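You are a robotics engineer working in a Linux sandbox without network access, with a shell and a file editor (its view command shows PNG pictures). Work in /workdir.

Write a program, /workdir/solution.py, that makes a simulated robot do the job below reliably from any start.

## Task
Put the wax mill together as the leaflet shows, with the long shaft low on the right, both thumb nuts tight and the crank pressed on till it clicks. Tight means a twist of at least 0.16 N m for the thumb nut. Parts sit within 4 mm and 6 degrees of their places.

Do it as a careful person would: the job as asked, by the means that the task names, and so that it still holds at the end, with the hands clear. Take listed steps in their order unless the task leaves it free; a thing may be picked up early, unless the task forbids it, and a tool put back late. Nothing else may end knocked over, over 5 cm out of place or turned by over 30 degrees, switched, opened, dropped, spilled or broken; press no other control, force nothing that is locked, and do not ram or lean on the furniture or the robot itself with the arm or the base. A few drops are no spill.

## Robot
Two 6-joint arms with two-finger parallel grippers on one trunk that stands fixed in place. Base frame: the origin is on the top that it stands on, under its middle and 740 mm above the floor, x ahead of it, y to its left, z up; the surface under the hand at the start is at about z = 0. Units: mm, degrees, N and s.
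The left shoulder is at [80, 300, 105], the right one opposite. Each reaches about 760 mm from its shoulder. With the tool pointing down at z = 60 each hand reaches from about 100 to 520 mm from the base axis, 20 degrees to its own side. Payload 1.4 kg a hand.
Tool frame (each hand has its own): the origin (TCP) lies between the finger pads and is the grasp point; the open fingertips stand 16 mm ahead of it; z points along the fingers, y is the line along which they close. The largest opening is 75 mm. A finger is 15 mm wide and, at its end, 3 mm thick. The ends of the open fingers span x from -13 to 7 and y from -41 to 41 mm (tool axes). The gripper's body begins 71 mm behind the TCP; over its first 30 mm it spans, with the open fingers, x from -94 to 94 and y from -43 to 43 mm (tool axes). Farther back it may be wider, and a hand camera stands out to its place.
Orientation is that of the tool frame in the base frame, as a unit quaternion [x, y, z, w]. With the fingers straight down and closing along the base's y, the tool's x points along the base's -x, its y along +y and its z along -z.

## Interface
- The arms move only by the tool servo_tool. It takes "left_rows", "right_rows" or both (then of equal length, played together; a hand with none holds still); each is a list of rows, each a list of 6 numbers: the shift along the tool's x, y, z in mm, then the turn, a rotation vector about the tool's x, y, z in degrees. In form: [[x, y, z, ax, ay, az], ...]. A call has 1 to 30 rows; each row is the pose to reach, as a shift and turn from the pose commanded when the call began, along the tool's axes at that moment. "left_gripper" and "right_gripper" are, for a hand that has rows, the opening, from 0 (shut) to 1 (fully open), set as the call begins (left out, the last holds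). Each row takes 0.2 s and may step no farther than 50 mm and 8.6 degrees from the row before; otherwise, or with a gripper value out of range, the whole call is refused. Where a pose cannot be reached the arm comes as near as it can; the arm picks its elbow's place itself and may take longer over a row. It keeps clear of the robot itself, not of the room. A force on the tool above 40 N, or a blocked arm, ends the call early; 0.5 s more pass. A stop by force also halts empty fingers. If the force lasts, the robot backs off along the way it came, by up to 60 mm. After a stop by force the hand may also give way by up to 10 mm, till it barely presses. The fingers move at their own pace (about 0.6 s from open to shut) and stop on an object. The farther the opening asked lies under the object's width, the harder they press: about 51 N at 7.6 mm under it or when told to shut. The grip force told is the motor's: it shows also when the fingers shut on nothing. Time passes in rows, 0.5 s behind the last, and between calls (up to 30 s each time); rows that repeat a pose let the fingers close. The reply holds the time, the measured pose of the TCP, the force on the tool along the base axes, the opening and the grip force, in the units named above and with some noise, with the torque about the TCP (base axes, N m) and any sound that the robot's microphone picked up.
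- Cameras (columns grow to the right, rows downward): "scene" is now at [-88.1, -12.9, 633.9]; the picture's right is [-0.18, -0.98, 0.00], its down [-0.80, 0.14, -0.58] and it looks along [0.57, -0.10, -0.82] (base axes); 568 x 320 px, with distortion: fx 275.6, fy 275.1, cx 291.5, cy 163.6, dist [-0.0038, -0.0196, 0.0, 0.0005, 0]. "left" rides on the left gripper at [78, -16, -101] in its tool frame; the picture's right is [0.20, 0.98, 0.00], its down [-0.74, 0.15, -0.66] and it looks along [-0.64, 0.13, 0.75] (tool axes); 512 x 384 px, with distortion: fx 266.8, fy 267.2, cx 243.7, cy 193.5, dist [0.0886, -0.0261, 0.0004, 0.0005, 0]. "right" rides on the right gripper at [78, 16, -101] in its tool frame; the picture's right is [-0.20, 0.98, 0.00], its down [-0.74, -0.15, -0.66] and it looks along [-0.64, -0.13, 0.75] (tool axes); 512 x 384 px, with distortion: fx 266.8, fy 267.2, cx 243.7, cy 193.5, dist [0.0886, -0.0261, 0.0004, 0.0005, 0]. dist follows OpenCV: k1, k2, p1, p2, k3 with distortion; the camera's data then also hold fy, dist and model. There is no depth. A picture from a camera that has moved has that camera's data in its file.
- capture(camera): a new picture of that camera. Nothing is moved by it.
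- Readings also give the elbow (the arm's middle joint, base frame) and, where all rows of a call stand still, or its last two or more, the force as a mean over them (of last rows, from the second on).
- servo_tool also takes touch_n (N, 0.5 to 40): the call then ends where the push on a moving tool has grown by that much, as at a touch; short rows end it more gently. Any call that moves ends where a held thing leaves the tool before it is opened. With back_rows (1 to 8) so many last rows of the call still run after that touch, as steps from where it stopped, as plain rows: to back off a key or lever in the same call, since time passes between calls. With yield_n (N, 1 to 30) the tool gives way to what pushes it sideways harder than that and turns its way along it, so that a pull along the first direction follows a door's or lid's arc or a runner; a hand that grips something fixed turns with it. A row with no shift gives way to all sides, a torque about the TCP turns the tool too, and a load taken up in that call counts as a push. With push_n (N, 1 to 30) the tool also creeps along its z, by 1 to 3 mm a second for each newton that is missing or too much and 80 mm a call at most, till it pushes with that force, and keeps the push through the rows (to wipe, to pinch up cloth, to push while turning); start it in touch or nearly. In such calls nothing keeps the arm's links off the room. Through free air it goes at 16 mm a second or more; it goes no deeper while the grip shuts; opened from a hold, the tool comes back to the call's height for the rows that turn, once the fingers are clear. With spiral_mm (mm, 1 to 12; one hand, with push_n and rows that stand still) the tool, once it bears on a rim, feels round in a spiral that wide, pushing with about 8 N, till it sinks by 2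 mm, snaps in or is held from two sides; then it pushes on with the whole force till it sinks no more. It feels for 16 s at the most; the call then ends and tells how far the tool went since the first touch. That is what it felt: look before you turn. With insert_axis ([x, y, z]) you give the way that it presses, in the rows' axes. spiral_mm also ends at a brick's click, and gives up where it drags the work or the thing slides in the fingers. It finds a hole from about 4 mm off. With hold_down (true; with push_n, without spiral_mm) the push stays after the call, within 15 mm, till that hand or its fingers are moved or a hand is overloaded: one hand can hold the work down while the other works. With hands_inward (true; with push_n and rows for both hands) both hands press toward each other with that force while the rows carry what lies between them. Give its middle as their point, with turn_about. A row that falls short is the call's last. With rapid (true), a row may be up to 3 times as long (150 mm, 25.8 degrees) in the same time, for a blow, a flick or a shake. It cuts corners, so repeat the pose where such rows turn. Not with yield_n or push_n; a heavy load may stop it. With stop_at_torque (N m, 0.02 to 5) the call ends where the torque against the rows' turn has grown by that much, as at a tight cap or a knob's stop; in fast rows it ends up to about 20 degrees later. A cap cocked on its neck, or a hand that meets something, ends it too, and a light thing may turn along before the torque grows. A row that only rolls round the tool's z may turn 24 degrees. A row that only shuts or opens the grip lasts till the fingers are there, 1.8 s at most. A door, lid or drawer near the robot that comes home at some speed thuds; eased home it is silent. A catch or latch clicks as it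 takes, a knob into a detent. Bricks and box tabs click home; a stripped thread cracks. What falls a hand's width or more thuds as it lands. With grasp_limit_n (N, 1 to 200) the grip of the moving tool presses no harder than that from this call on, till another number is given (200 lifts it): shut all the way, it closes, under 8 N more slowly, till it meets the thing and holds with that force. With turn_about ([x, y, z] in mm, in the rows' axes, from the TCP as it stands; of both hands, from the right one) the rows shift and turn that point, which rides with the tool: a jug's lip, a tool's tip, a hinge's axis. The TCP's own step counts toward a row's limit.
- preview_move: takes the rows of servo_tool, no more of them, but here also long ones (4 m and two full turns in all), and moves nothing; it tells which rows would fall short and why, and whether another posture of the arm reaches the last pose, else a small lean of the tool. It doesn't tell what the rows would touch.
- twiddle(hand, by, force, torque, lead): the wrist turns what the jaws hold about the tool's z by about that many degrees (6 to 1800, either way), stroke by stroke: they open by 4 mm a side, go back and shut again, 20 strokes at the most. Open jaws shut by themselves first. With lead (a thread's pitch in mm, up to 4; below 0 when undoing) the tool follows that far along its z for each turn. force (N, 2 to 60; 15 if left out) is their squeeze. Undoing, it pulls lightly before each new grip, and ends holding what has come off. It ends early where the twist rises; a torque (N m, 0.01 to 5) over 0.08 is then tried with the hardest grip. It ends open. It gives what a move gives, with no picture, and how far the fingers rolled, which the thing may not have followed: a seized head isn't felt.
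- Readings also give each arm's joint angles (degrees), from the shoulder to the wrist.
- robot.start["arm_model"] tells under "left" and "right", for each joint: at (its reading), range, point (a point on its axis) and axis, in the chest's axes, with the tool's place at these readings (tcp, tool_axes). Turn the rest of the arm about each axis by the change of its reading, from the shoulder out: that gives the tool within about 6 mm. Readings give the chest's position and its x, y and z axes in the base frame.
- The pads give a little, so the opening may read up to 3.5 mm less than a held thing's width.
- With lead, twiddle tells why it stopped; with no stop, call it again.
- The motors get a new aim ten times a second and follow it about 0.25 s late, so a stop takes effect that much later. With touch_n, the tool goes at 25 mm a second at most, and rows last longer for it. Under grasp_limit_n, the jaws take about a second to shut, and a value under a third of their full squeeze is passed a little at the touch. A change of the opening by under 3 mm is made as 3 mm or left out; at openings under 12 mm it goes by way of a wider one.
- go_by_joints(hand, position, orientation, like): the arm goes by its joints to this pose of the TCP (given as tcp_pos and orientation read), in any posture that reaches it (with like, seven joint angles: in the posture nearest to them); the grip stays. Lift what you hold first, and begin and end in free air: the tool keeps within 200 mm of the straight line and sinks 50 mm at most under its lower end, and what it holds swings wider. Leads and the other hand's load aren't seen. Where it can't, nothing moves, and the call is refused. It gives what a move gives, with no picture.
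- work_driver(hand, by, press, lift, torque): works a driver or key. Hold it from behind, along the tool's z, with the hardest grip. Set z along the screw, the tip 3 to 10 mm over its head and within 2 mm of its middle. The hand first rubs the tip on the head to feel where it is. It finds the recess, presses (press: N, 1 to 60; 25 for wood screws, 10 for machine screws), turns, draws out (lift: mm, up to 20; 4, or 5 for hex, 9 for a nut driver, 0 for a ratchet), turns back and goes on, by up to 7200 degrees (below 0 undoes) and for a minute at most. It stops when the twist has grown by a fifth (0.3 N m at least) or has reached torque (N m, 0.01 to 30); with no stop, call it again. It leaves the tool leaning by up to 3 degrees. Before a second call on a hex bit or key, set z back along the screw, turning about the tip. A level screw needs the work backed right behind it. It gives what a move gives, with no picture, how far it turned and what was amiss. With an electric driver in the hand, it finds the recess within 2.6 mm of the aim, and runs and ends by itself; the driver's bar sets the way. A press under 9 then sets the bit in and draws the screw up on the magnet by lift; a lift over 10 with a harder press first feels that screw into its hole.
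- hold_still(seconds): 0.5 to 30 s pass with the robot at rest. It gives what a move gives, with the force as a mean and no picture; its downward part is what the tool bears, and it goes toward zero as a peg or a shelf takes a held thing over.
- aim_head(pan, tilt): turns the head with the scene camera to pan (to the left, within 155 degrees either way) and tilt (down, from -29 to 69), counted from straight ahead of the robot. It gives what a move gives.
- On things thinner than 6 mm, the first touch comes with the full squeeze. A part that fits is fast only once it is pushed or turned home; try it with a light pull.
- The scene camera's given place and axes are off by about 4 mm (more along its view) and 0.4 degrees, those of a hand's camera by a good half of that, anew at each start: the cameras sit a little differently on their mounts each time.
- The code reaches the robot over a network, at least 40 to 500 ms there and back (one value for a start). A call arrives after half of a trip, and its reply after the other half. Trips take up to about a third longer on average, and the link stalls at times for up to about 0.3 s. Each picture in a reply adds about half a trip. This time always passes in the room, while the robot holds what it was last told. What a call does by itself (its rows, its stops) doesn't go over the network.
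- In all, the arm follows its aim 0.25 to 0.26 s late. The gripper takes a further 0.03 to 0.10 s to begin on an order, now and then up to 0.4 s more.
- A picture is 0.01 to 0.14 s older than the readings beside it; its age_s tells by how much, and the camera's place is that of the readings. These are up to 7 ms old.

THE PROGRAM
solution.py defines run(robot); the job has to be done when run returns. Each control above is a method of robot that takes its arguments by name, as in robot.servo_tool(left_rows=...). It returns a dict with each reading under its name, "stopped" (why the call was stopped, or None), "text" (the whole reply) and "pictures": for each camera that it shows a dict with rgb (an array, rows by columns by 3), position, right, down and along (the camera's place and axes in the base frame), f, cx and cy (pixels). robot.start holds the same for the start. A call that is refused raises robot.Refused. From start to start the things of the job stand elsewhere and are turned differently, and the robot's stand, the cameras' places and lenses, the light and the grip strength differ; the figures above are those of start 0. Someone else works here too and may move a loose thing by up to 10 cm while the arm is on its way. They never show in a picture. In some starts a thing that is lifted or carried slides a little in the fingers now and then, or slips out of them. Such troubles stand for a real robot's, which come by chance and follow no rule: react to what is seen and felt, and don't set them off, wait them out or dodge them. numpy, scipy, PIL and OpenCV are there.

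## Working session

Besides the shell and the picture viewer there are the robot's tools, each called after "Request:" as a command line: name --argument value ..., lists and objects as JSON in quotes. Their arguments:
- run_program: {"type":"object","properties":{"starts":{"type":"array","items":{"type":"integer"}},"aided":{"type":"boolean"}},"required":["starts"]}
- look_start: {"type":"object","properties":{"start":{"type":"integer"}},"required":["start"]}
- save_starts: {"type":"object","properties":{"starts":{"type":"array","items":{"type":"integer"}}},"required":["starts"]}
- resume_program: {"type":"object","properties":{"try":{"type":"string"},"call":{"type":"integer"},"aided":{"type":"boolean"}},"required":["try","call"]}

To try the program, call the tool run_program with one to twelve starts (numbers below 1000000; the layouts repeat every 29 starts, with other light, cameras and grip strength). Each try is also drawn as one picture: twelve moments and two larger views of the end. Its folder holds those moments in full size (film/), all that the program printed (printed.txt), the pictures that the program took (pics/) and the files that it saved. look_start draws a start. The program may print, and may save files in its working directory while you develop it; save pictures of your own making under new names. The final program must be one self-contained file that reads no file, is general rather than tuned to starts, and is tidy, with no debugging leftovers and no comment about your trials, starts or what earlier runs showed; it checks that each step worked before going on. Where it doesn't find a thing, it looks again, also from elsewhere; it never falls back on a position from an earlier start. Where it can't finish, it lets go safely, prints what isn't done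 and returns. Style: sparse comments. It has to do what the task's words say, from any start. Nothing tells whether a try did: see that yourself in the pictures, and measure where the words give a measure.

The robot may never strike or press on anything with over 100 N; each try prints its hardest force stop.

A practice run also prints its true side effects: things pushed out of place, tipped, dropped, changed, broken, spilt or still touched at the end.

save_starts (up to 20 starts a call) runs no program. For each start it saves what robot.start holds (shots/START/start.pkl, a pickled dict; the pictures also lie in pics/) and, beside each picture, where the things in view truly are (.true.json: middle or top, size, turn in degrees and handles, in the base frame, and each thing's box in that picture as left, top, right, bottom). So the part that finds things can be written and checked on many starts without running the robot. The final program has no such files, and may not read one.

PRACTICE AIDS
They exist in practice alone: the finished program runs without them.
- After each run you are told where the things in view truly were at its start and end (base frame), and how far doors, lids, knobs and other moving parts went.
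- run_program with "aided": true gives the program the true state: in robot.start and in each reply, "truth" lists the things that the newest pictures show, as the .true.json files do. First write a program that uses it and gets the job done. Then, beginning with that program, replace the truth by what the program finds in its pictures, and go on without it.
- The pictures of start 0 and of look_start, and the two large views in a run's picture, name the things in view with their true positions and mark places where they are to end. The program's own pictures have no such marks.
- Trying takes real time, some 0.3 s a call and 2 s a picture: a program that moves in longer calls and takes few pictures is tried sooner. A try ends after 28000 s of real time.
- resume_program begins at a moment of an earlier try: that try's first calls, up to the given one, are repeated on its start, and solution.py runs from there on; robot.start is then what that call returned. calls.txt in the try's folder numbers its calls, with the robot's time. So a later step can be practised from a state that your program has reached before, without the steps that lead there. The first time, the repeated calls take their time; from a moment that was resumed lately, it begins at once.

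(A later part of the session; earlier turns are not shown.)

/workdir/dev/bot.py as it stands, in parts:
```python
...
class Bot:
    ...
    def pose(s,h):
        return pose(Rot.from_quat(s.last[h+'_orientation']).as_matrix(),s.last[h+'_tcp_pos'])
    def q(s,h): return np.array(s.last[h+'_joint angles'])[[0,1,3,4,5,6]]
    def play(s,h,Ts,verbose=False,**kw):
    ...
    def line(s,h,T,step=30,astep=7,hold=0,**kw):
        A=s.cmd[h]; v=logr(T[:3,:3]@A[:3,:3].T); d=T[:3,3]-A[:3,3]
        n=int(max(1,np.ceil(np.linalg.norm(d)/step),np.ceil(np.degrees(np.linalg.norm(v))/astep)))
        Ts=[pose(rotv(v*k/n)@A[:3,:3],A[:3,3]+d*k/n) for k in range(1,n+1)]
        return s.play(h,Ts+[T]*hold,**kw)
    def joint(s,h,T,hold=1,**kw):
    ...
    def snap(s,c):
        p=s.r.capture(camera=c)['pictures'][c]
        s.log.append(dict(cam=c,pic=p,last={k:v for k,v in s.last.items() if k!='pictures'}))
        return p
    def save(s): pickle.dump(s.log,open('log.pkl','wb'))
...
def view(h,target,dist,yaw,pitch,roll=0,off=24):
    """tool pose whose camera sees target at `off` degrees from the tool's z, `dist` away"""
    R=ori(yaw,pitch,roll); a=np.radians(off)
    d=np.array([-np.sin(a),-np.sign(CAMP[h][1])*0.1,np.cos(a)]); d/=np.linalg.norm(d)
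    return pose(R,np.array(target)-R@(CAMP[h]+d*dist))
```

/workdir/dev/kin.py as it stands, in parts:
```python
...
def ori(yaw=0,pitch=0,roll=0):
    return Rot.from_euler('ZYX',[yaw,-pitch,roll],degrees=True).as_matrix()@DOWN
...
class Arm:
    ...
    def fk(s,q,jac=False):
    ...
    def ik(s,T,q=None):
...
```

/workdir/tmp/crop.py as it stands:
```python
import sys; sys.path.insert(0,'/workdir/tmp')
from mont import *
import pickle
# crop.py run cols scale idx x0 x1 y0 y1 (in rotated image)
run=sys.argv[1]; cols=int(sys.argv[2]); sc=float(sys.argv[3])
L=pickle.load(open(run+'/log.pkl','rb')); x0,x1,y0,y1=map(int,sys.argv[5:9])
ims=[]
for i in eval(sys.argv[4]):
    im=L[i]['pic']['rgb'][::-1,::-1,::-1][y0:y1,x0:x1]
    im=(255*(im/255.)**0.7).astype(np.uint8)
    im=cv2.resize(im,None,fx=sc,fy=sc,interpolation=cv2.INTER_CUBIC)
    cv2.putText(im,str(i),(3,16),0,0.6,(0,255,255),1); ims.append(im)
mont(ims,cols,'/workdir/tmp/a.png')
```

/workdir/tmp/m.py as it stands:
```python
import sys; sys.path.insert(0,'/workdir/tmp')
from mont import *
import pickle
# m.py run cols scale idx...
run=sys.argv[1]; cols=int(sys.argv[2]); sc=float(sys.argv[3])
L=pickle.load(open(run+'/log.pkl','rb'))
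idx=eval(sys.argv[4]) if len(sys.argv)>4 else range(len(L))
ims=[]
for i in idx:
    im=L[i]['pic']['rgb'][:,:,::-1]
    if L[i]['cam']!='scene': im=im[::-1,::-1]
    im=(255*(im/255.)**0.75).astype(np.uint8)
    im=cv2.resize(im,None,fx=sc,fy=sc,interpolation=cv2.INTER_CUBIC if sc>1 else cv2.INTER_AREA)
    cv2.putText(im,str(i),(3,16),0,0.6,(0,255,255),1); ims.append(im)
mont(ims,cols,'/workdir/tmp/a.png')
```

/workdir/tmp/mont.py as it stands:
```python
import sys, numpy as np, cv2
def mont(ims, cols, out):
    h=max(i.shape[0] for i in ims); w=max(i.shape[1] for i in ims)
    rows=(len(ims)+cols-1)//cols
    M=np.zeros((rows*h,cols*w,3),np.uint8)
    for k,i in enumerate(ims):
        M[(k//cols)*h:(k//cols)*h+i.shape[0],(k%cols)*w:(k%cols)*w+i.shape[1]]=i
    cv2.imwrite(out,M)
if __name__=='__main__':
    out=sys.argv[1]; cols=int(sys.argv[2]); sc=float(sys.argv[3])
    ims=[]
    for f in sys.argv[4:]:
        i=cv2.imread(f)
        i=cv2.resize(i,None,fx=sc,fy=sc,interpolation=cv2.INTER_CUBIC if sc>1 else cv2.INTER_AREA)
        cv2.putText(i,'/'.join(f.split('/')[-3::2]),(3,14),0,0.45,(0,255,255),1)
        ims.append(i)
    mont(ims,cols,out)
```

View /workdir/tmp/a.png

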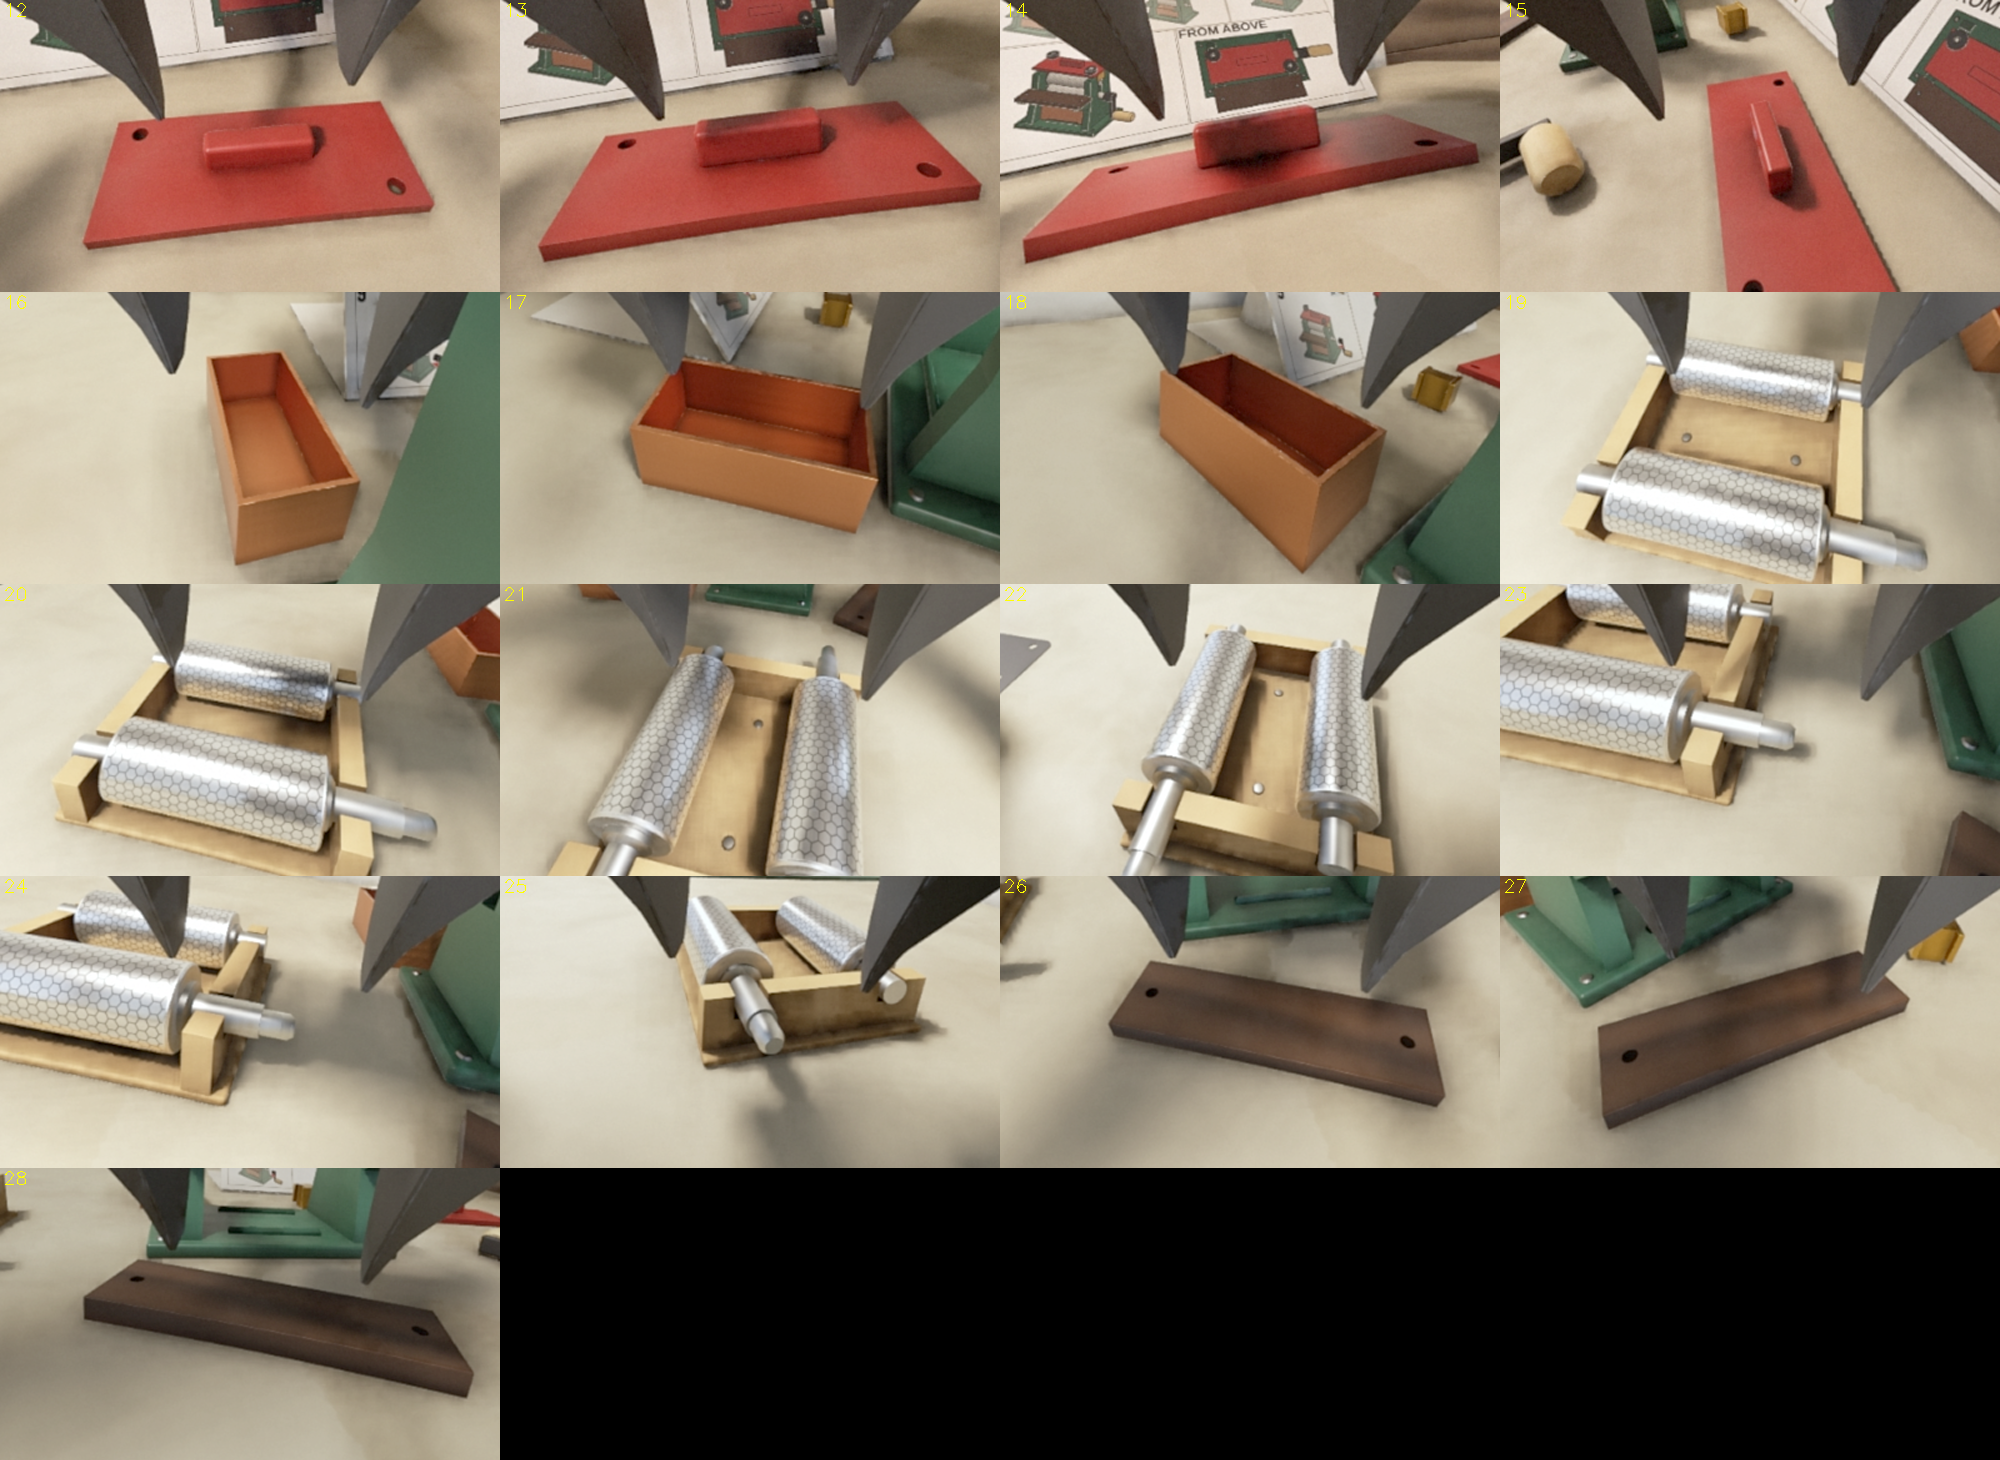

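```bash
cd /workdir; cat > tmp/tri.py <<'E'
import sys; sys.path.insert(0,'dev')
from kin import *
import pickle,cv2
from scipy.optimize import least_squares
L=pickle.load(open('runs/005_start2/log.pkl','rb'))
obs={12:dict(nl=(168,367),nr=(372,343),pl=(195,275),pr=(375,265)),
1:dict(sl=(189,156),pl=(157,279),pr=(340,287),nl=(157,358),nr=(368,380)),
0:dict(sl=(221,142),sr=(311,182),pr=(277,298),nl=(175,294),fr=(367,309)),
7:dict(sr=(251,188),sl=(273,130),pr=(203,288)),
8:dict(sr=(244,208),sl=(222,137),pr=(199,311),fr=(342,335)),
6:dict(sr=(232,120),pr=(182,243)),
19:dict(sl=(226,187),sr=(348,148),pl=(327,313),fl=(182,335)),
18:dict(sr=(299,141),pl=(328,296)),
17:dict(sl=(226,118),sr=(303,147),pl=(351,251),pr=(330,214)),
11:dict(sr=(343,158),pl=(249,296),fl=(161,307),nr=(352,294)),
13:dict(sl=(219,134),pl=(171,233),pr=(372,269),nl=(144,340))}
def ray(p,u):
    K=np.array([[p['f'],0,p['cx']],[0,p['fy'],p['cy']],[0,0,1]])
    x=cv2.undistortPoints(np.array([[[511-u[0],383-u[1]]]],float),K,p['dist'])[0,0]
    d=p['right']*x[0]+p['down']*x[1]+p['along']; return p['position'],d/np.linalg.norm(d)
for side in ((0,11),(11,22)):
  for n in 'nl nr fl fr pl pr sl sr'.split():
    rs=[ray(L[i]['pic'],o[n]) for i,o in obs.items() if n in o and side[0]<=i<side[1]]
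    if len(rs)<2: continue
    A=sum(np.eye(3)-np.outer(d,d) for c,d in rs); b=sum((np.eye(3)-np.outer(d,d))@c for c,d in rs)
    X=np.linalg.solve(A,b); print(side,n,X.round(),[round(np.linalg.norm(np.cross(X-c,d)),1) for c,d in rs])
E
python3 tmp/tri.py; python3 tmp/crop.py runs/005_start2 3 2.5 "[0,8,19,17,9,16]" 120 400 110 384
```

```text
(0, 11) nl [281. 158.  16.] [np.float64(4.0), np.float64(4.0)]
(0, 11) fr [406. -31.   7.] [np.float64(0.8), np.float64(0.8)]
(0, 11) pr [279. -12. 118.] [np.float64(3.3), np.float64(0.3), np.float64(2.1), np.float64(0.2), np.float64(3.1)]
(0, 11) sl [367. 129. 191.] [np.float64(4.0), np.float64(0.6), np.float64(2.6), np.float64(1.2)]
(0, 11) sr [322. -17. 192.] [np.float64(2.4), np.float64(1.7), np.float64(1.1), np.float64(2.9)]
(11, 22) nl [286. 136.  17.] [np.float64(0.2), np.float64(0.2)]
(11, 22) nr [289. -57.  16.] [np.float64(0.4), np.float64(0.4)]
(11, 22) fl [413. 137.   6.] [np.float64(0.4), np.float64(0.4)]
(11, 22) pl [281. 115. 117.] [np.float64(2.3), np.float64(1.1), np.float64(1.6), np.float64(2.3), np.float64(1.8), np.float64(1.2)]
(11, 22) pr [281. -28. 120.] [np.float64(0.9), np.float64(1.1), np.float64(0.5)]
(11, 22) sl [372. 116. 189.] [np.float64(1.0), np.float64(1.6), np.float64(1.1)]
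(11, 22) sr [322. -25. 190.] [np.float64(0.6), np.float64(1.0), np.float64(1.3), np.float64(0.9)]
```

View /workdir/tmp/a.png

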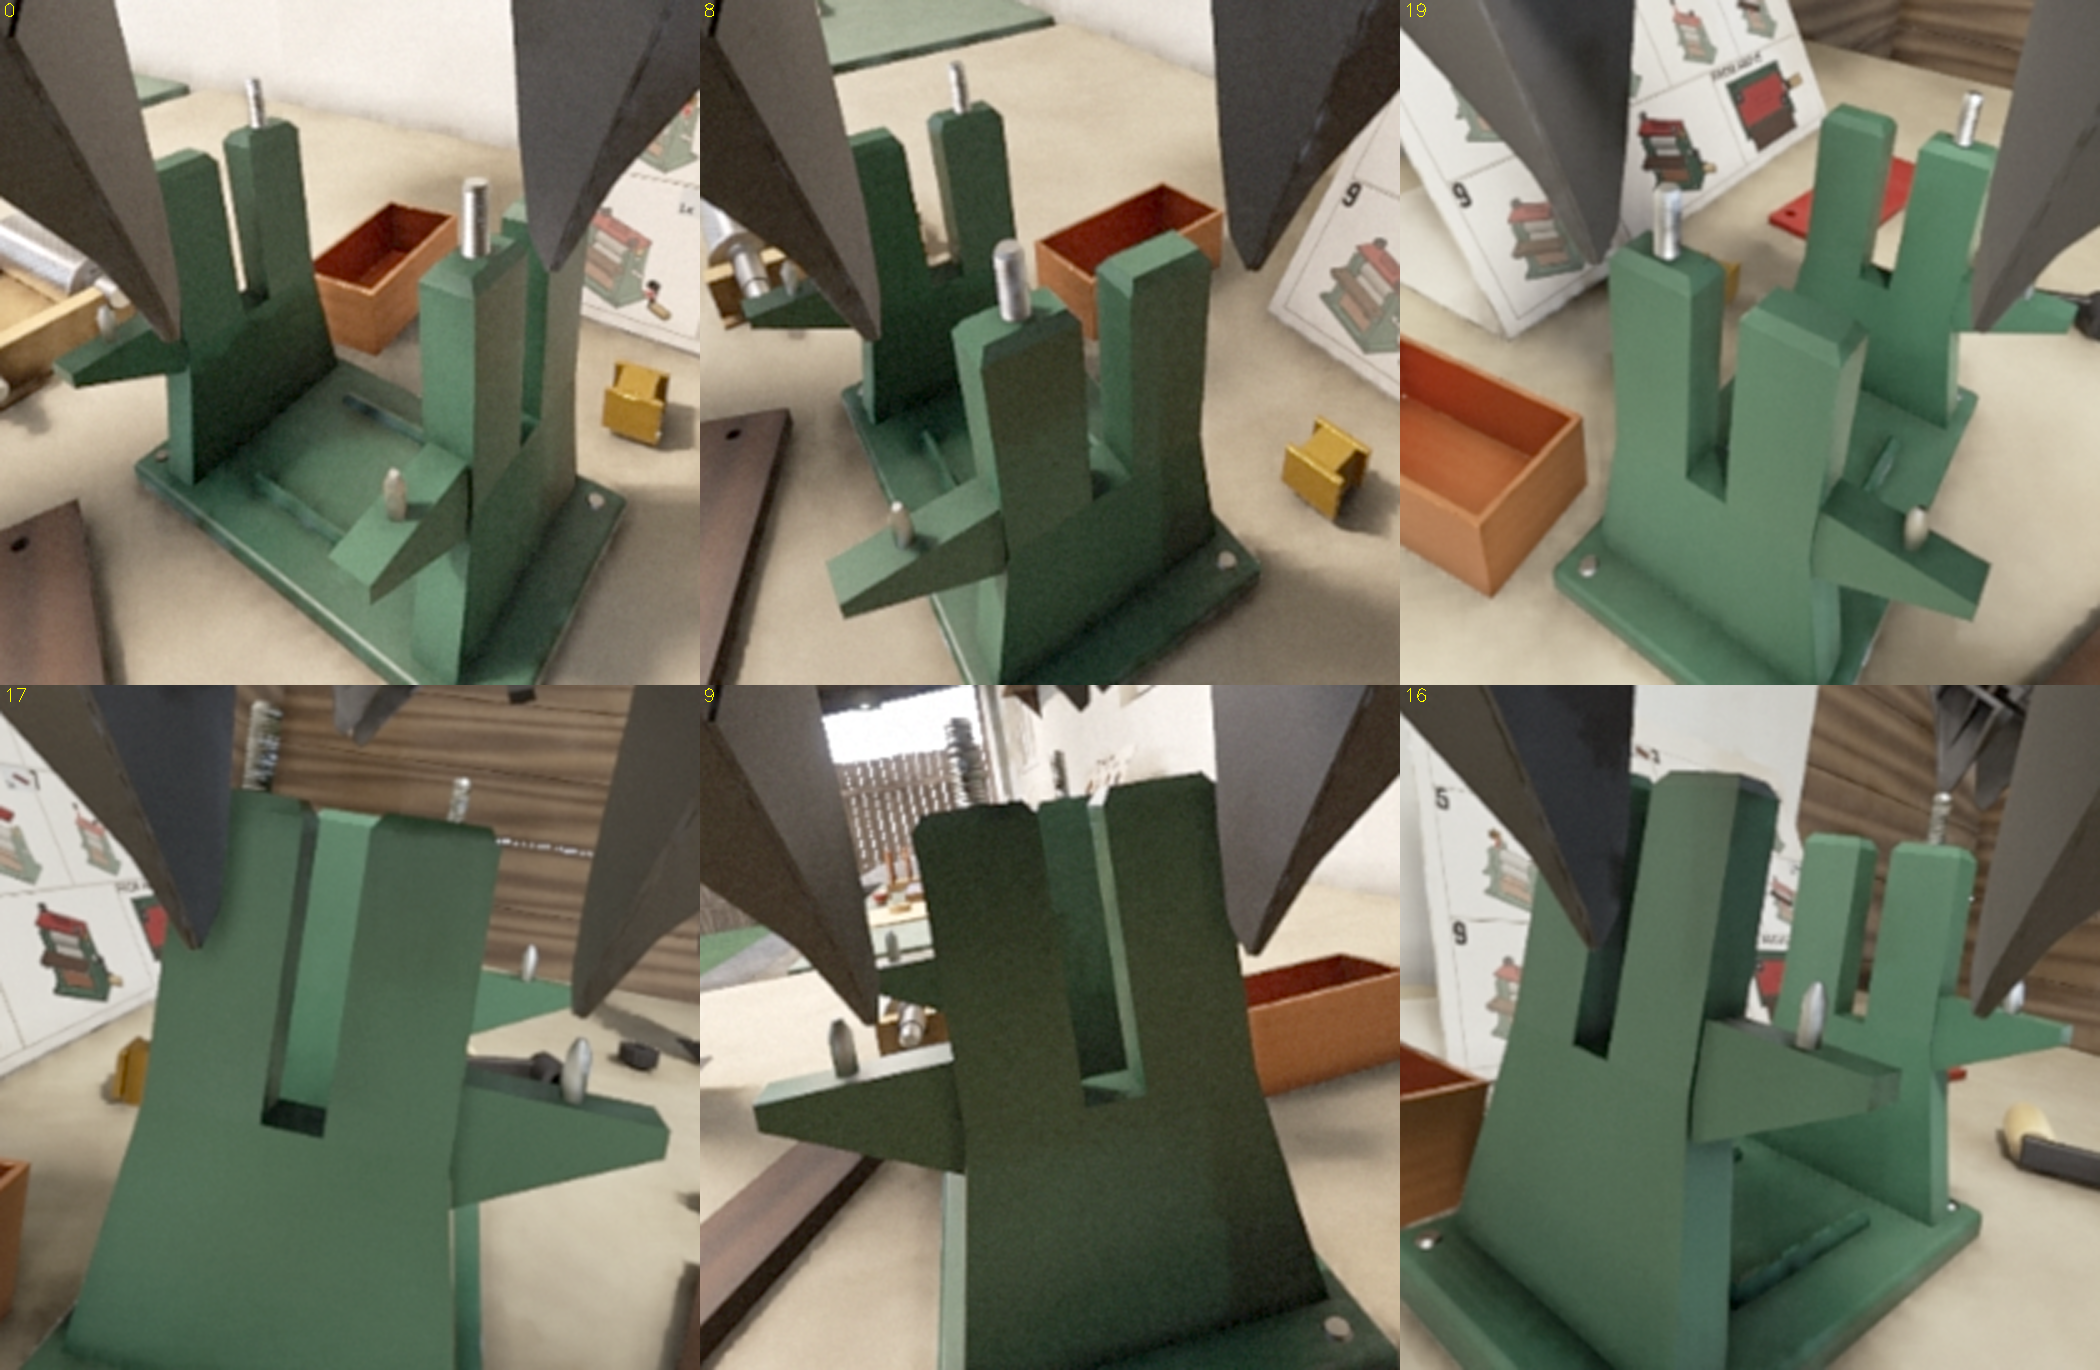

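```bash
cd /workdir; cat > tmp/t.py <<'E'
import sys; sys.path.insert(0,'dev')
from bot import *
st=pickle.load(open('shots/2/start.pkl','rb'))
AL,AR=Arm(st,'left'),Arm(st,'right')
rng=np.random.default_rng(0); out=[]
for dirn in ([0,1,0],[0,-1,0],[1,0,0],[-1,0,0.3],[0,0,1],[.7,.7,0]):
    best=None; dirn=np.array(dirn)/np.linalg.norm(dirn)
    for k in range(6000):
        ql=np.array([rng.uniform(0,50),rng.uniform(-30,30),rng.uniform(40,110),rng.uniform(-60,80),rng.uniform(20,160),rng.uniform(-110,110)])
        TL=AL.fk(ql); c=TL[:3,:3]@[-10,0,-75]+TL[:3,3]
        if TL[2,3]<260 or c[2]<300 or c[1]<80 or c[0]>480: continue
        d=TL[:3,:3]@dirn
        if d[1]>-0.5: continue
        cam=c+d*260
        yaw=np.degrees(np.arctan2(-d[1],-d[0])); el=np.degrees(np.arcsin(-d[2]))
        TR=view('right',c,260,yaw,90+el-38,off=38)
        if TR[2,3]<240 or cam[2]<240: continue
        q,m=AR.ik(TR)
        if m>8 and abs(q[0])<60:
            s=min(m,20)-abs(TL[1,3]-150)*.02
            if best is None or s>best[0]: best=(s,TL,TR,ql,q)
            if s>18: break
    if best: print(dirn,best[1][:3,3].round(),best[2][:3,3].round(),best[3].round(),best[4].round()); out.append(best[1:3])
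pickle.dump(out,open('tmp/pairs.pkl','wb'))
E
python3 tmp/t.py; cat > solution.py <<'E'
import sys; sys.path.insert(0,'/workdir/dev')
from bot import *
def run(robot):
    b=Bot(robot)
    b.joint('left',pose(ori(0,45),[430,300,300]))
    for TL,TR in pickle.load(open('/workdir/tmp/pairs.pkl','rb')):
        b.joint('right',pose(ori(0,45),[430,-300,300]))
        b.joint('left',TL); b.joint('right',TR); b.snap('right')
    b.joint('right',pose(ori(0,45),[430,-300,300]))
    b.joint('left',pose(ori(0,75),[500,300,300]))
    b.joint('right',pose(ori(0,75),[480,-150,330]))
    for g in(1,.7,.4,.15,0):
        for h in('left','right'):
            b.play(h,[b.cmd[h]]*3,**{h+'_gripper':g}); b.snap(h); print(g,b.last[h+'_opening'])
    b.save()
E
```

```text
[0. 1. 0.] [346.  69. 574.] [280.  23. 441.] [ 50. -19.  88.   5. 128. 109.] [ 32.  -6. 110. -60.  29.  43.]
[ 0. -1.  0.] [373. 234. 451.] [289. 123. 382.] [ 38.  -3.  55.  68. 140. -29.] [ 50.  -4. 105. -24.  58.   7.]
[1. 0. 0.] [314. 201. 516.] [231. 119. 426.] [ 47. -16.  57.  60. 145.  45.] [ 55.  -9. 105. -24.  57.  10.]
[-0.95782629  0.          0.28734789] [399.  86. 271.] [319. -21. 321.] [ 38.  10.  66.  74.  90. -75.] [ 36.  -5.  80.  52.  59. -21.]
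[0. 0. 1.] [204.  91. 343.] [204.  36. 328.] [ 29. -27.  93.  62.  43. -15.] [ 49. -18. 103.  25.  43. -15.]
[0.70710678 0.70710678 0.        ] [403.  53. 497.] [315.  48. 376.] [ 21. -11.  95.  -8.  67.  85.] [ 48. -18. 122. -31.  75.   4.]
```

Request:
run_program --starts '[2]'

```text
start 2: the program ran to its end; ended at 100 s after 48 calls; force stops 0; side effects: none; picture: runs/007_start2/film.png
truly, at the start (base frame, mm): copper trough middle [484.0, 143.0, 23.0], turned 6.0 degrees; long shaft roller middle [268.0, 325.0, 30.0], turned 90.0 degrees; short shaft roller middle [358.0, 340.0, 30.0], turned -90.0 degrees; bearing block middle [163.0, -45.0, 15.0], turned 34.0 degrees; bridge plate middle [440.0, -223.0, 14.0], turned 84.0 degrees; feed board middle [207.0, 85.0, 6.0], turned -114.0 degrees; thumb nut middle [159.0, -271.0, 9.0], turned 71.0 degrees; mill crank middle [276.0, -176.0, 13.0], turned 24.0 degrees; leaflet middle [631.0, -143.0, 133.0], turned -89.0 degrees
truly, at the end (base frame, mm): copper trough middle [484.0, 143.0, 23.0], turned 6.0 degrees; long shaft roller middle [268.0, 325.0, 30.0], turned 90.0 degrees; short shaft roller middle [358.0, 340.0, 30.0], turned -90.0 degrees; bearing block middle [163.0, -45.0, 15.0], turned 34.0 degrees; bridge plate middle [440.0, -223.0, 14.0], turned 84.0 degrees; feed board middle [207.0, 85.0, 6.0], turned -114.0 degrees; thumb nut middle [159.0, -271.0, 9.0], turned 71.0 degrees; thumb nut middle [233.0, -442.0, 9.0], turned 106.0 degrees; mill crank middle [276.0, -176.0, 13.0], turned 24.0 degrees; leaflet middle [631.0, -143.0, 133.0], turned -89.0 degrees
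1 75.0
1 75.0
0.7 53.0
0.7 53.0
0.4 30.1
0.4 30.1
0.15 10.8
0.15 10.8
0 0.0
0 0.0
```

```bash
cd /workdir; python3 tmp/m.py runs/007_start2 3 1.3 "range(6)"
```

```text
(no output)
```

View /workdir/tmp/a.png

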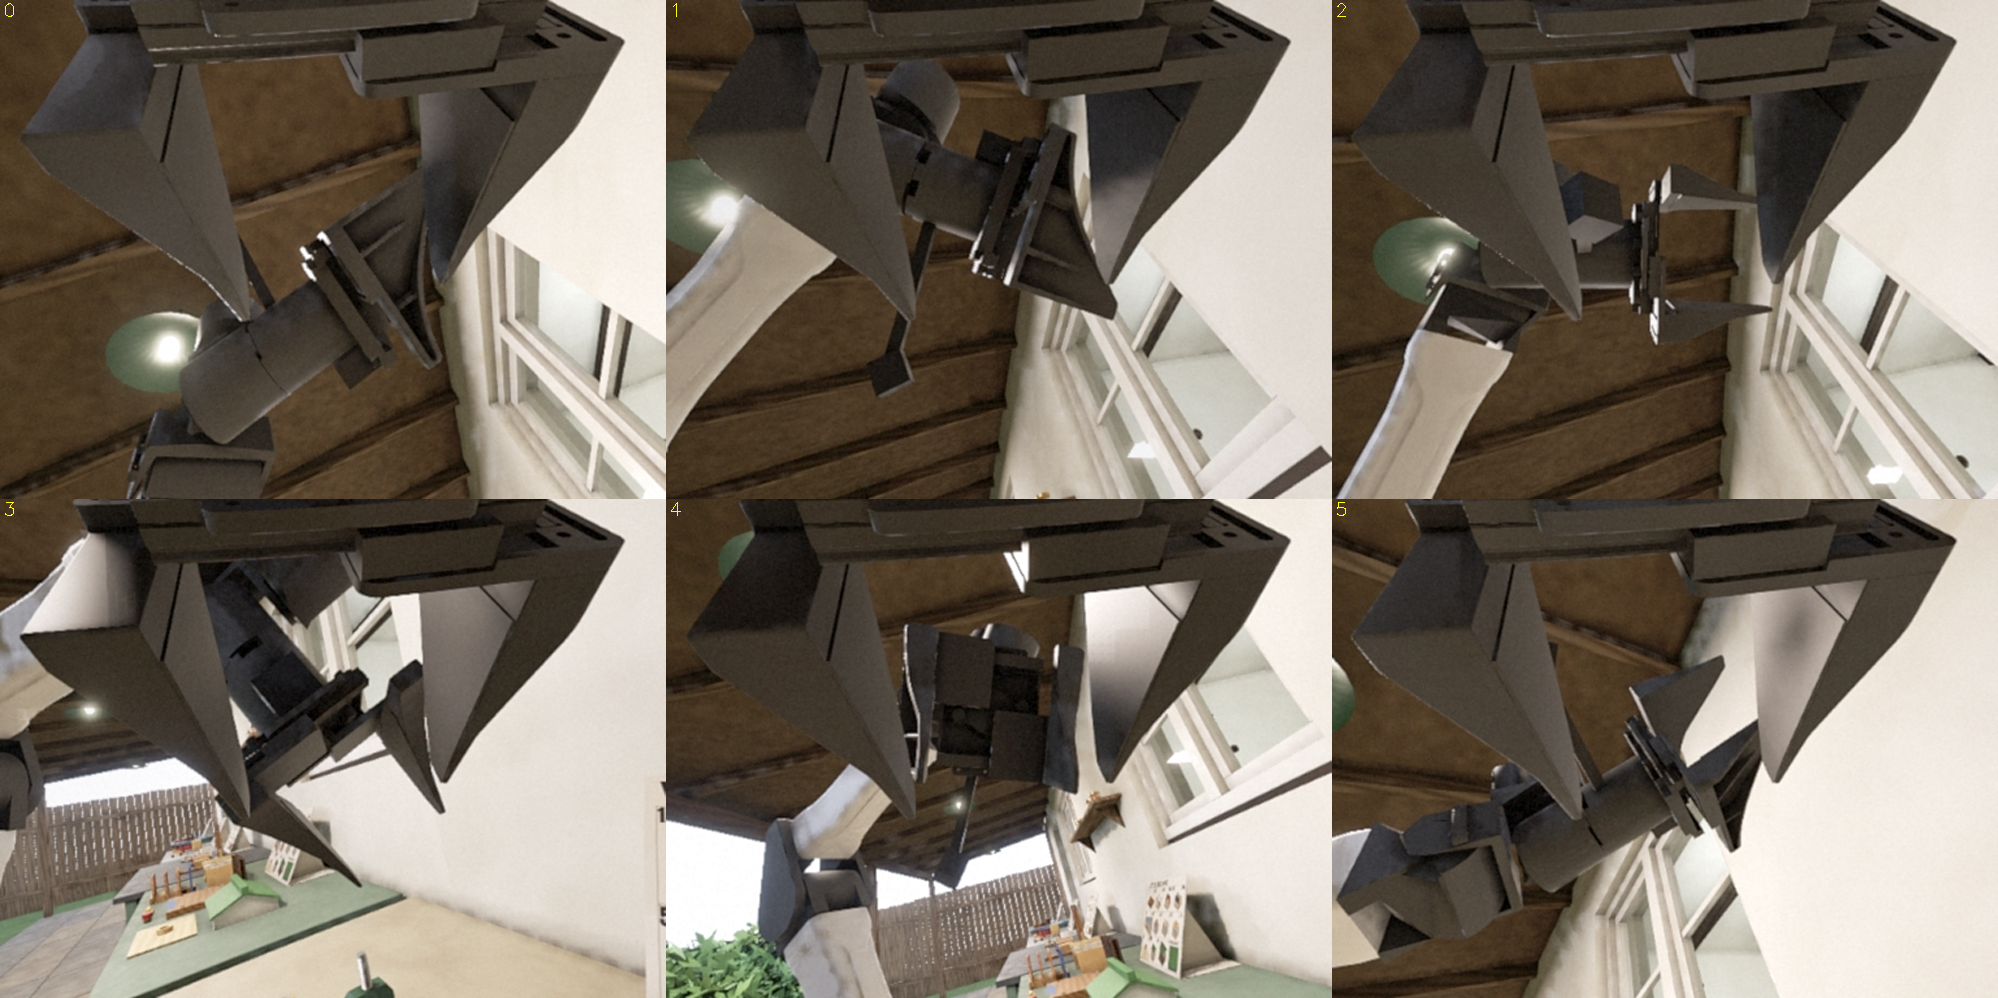

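```bash
cd /workdir; cat > tmp/rect.py <<'E'
import sys; sys.path.insert(0,'/workdir/dev'); sys.path.insert(0,'/workdir/tmp')
from kin import *
from mont import mont
import pickle,cv2
def campose(p): return pose(Rot.from_matrix(np.c_[p['right'],p['down'],p['along']]).as_matrix(),p['position'])
def proj(p,X,C=None):
    C=campose(p) if C is None else C
    Y=(X-C[:3,3])@C[:3,:3]; x=Y[...,0]/Y[...,2]; y=Y[...,1]/Y[...,2]; r=x*x+y*y; k=p['dist']; g=1+k[0]*r+k[1]*r*r
    return np.stack([p['f']*(x*g+2*k[2]*x*y+k[3]*(r+2*x*x))+p['cx'],p['fy']*(y*g+k[2]*(r+2*y*y)+2*k[3]*x*y)+p['cy']],-1)
def rect(p,T,ax,ur,vr,w,sc=3,C=None,grid=20,gam=0.6):
    u=np.arange(ur[0],ur[1],1/sc); v=np.arange(vr[0],vr[1],np.sign(vr[1]-vr[0])/sc); U,V=np.meshgrid(u,v)
    X=np.zeros(U.shape+(3,)); X[...,ax[0]]=U; X[...,ax[1]]=V; X[...,3-sum(ax)]=w
    uv=proj(p,X@T[:3,:3].T+T[:3,3],C).astype(np.float32)
    im=cv2.remap(p['rgb'][:,:,::-1].copy(),uv[...,0],uv[...,1],cv2.INTER_CUBIC); im=(255*(im/255.)**gam).astype(np.uint8)
    o=im.copy()
    for a in range(int(np.ceil(ur[0]/grid))*grid,int(ur[1]),grid):
        i=int(round((a-ur[0])*sc)); cv2.line(o,(i,0),(i,len(v)),(255,255,0),1); cv2.putText(im,str(a),(i+1,10),0,.38,(0,0,255),1)
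    for a in range(int(np.ceil(min(vr)/grid))*grid,int(max(vr)),grid):
        i=int(round(abs(a-vr[0])*sc)); cv2.line(o,(0,i),(len(u),i),(255,255,0),1); cv2.putText(im,str(a),(0,i-1),0,.38,(0,0,255),1)
    return cv2.addWeighted(im,.7,o,.3,0)
def tool(e,h): return pose(Rot.from_quat(e['last'][h+'_orientation']).as_matrix(),e['last'][h+'_tcp_pos'])
if __name__=='__main__':
    L=pickle.load(open('runs/007_start2/log.pkl','rb'))
    ims=[rect(L[0]['pic'],tool(L[0],'left'),(0,2),(-130,120),(-230,40),40,2.4),rect(L[1]['pic'],tool(L[1],'left'),(0,2),(-130,120),(-230,40),-40,2.4),rect(L[1]['pic'],tool(L[1],'left'),(0,2),(-130,120),(-230,40),-5,2.4),
    rect(L[2]['pic'],tool(L[2],'left'),(1,2),(-120,120),(-230,40),0,2.4),rect(L[3]['pic'],tool(L[3],'left'),(1,2),(-120,120),(-230,40),-44,2.4),rect(L[4]['pic'],tool(L[4],'left'),(0,1),(-130,120),(-120,120),-70,2.4)]
    mont(ims,3,'tmp/a.png')
E
python3 tmp/rect.py
```

```text
(no output)
```

View /workdir/tmp/a.png

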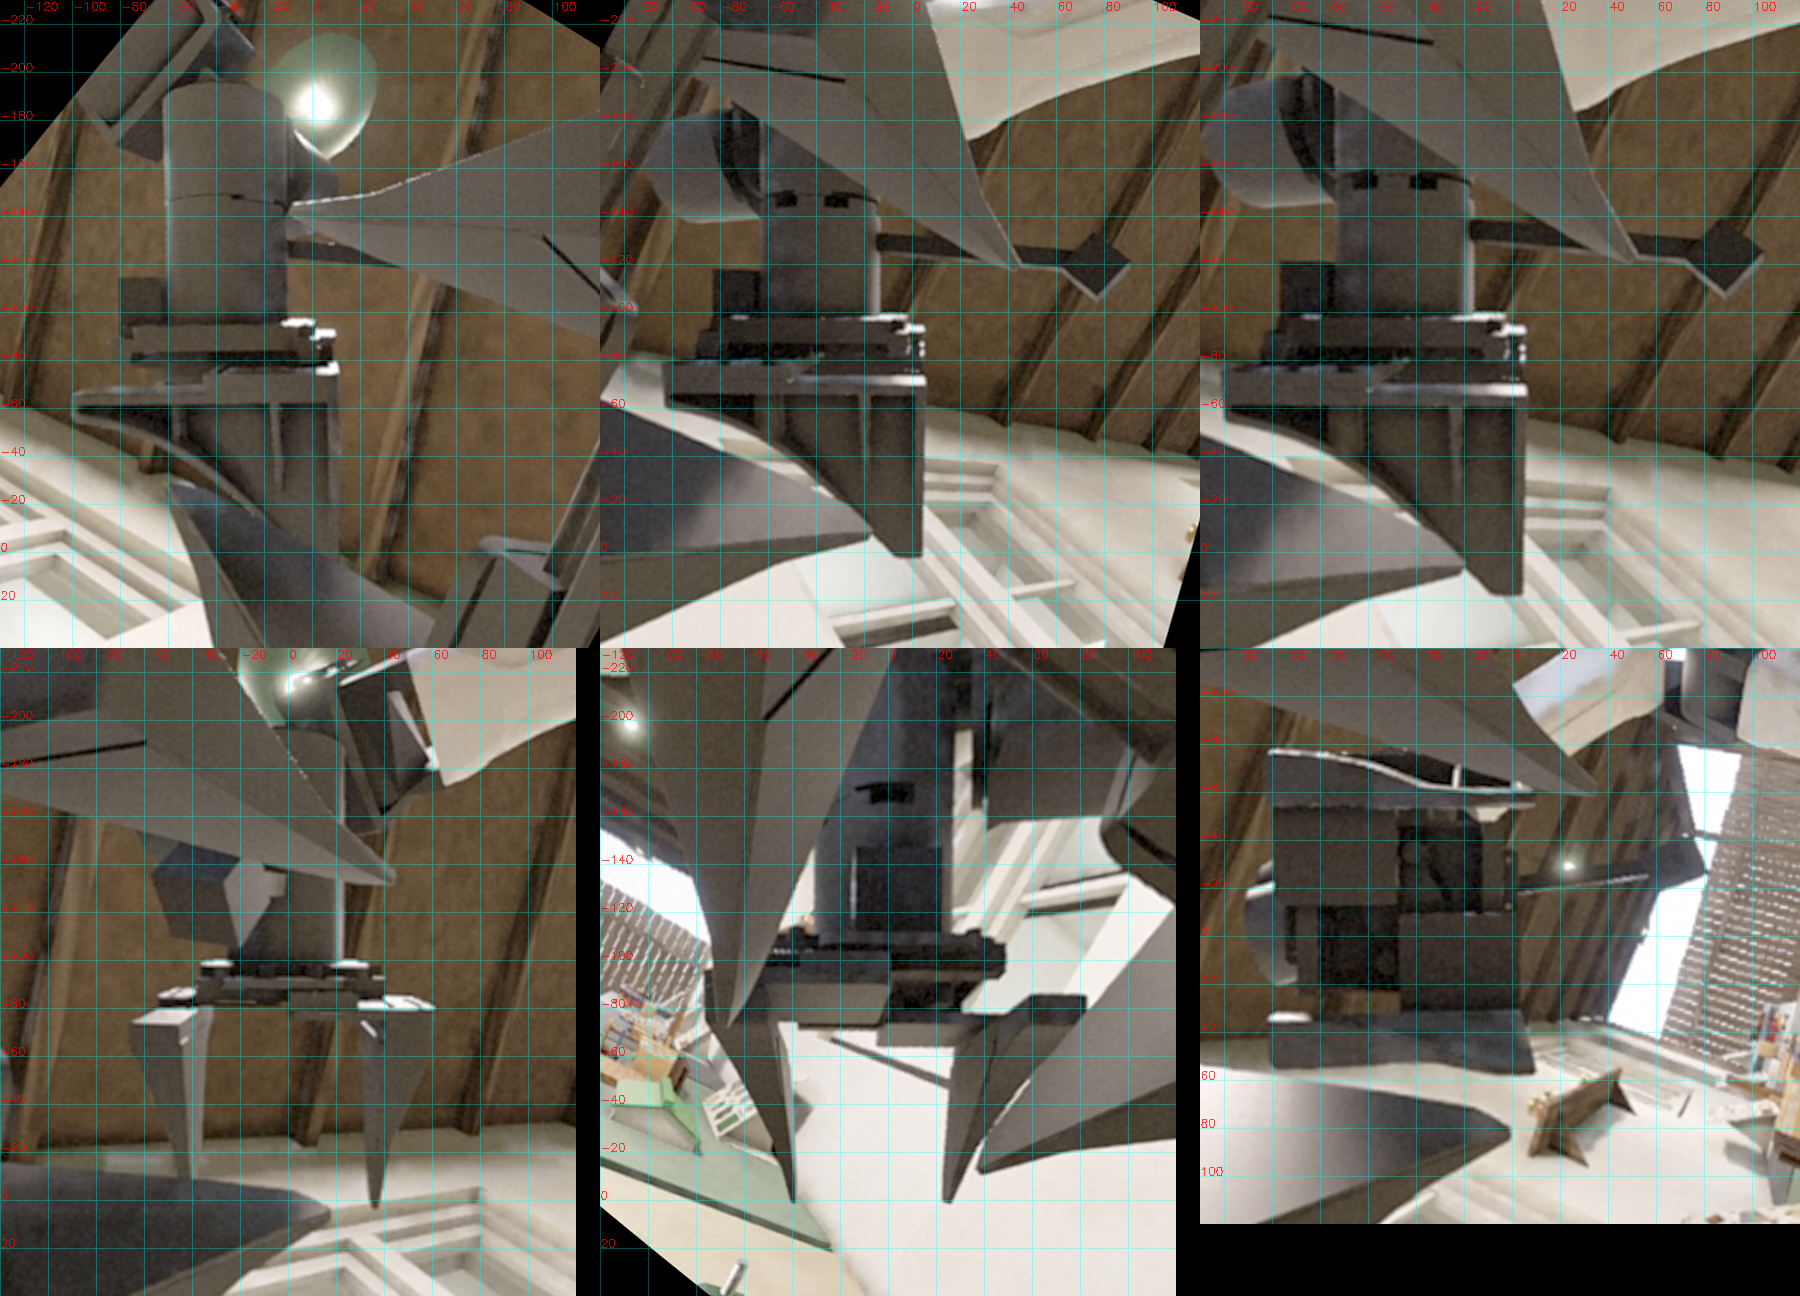

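```bash
cd /workdir; cat > tmp/t.py <<'E'
import sys; sys.path.insert(0,'tmp')
from rect import *
L=pickle.load(open('runs/007_start2/log.pkl','rb'))
ims=[]
for i in (6,7,10,11):
    im=L[i]['pic']['rgb'][:,:,::-1]; im=(255*np.clip(im/170.,0,1)**0.55).astype(np.uint8)[100:]
    im=cv2.resize(im,None,fx=2,fy=2,interpolation=cv2.INTER_CUBIC)
    for x in range(0,512,50):
        for y in range(100,384,50):
            cv2.circle(im,(2*x,2*(y-100)),1,(0,0,255),-1)
        cv2.putText(im,str(x),(2*x,12),0,.4,(0,0,255),1)
    ims.append(im)
mont(ims,2,'tmp/a.png')
for i in (6,7):
    h=L[i]['cam']; C=np.linalg.inv(tool(L[i],h))@campose(L[i]['pic']); print(C.round(4))
for s in range(6):
    st=pickle.load(open(f'shots/{s}/start.pkl','rb'))
    for h in ('left','right'):
        p=st['pictures'][h]; C=np.linalg.inv(tool({'last':st},h))@campose(p); print(s,h,C[:3,3].round(1),C[:3,2].round(3),p['f'],p['cx'],p['cy'],p['dist'])
E
python3 tmp/t.py
```

```text
[[ 2.034000e-01 -7.386000e-01 -6.428000e-01  7.879890e+01]
 [ 9.791000e-01  1.526000e-01  1.345000e-01 -1.617390e+01]
 [-1.300000e-03 -6.567000e-01  7.542000e-01 -1.002574e+02]
 [ 0.000000e+00  0.000000e+00  0.000000e+00  1.000000e+00]]
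[[-2.02400e-01 -7.38700e-01 -6.42900e-01  7.77082e+01]
 [ 9.79300e-01 -1.53300e-01 -1.32200e-01  1.57241e+01]
 [-9.00000e-04 -6.56400e-01  7.54400e-01 -9.94990e+01]
 [ 0.00000e+00  0.00000e+00  0.00000e+00  1.00000e+00]]
0 left [  78.6  -16.2 -100.3] [-0.644  0.133  0.753] 266.8 243.7 193.5 [ 0.0886 -0.0261  0.0004  0.0005  0.    ]
0 right [  79.1   16.  -100.6] [-0.644 -0.134  0.753] 266.8 243.7 193.5 [ 0.0886 -0.0261  0.0004  0.0005  0.    ]
1 left [  78.   -16.2 -100. ] [-0.642  0.133  0.755] 266.8 243.7 193.5 [ 0.0886 -0.0261  0.0004  0.0005  0.    ]
1 right [  79.    15.5 -100.7] [-0.643 -0.133  0.755] 266.8 243.7 193.5 [ 0.0886 -0.0261  0.0004  0.0005  0.    ]
2 left [ 78.  -16.5 -99.9] [-0.643  0.134  0.754] 266.8 243.7 193.5 [ 0.0886 -0.0261  0.0004  0.0005  0.    ]
2 right [  77.2   15.9 -100.5] [-0.642 -0.134  0.755] 266.8 243.7 193.5 [ 0.0886 -0.0261  0.0004  0.0005  0.    ]
3 left [  78.1  -16.  -100.3] [-0.643  0.134  0.754] 266.8 243.7 193.5 [ 0.0886 -0.0261  0.0004  0.0005  0.    ]
3 right [  78.9   15.5 -100.5] [-0.644 -0.133  0.753] 266.8 243.7 193.5 [ 0.0886 -0.0261  0.0004  0.0005  0.    ]
4 left [  78.4  -16.  -100. ] [-0.644  0.134  0.753] 266.8 243.7 193.5 [ 0.0886 -0.0261  0.0004  0.0005  0.    ]
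4 right [  78.7   16.7 -100.9] [-0.644 -0.132  0.754] 266.8 243.7 193.5 [ 0.0886 -0.0261  0.0004  0.0005  0.    ]
5 left [  78.1  -16.  -100.2] [-0.642  0.131  0.755] 266.8 243.7 193.5 [ 0.0886 -0.0261  0.0004  0.0005  0.    ]
5 right [  79.1   16.8 -101. ] [-0.642 -0.135  0.754] 266.8 243.7 193.5 [ 0.0886 -0.0261  0.0004  0.0005  0.    ]
```

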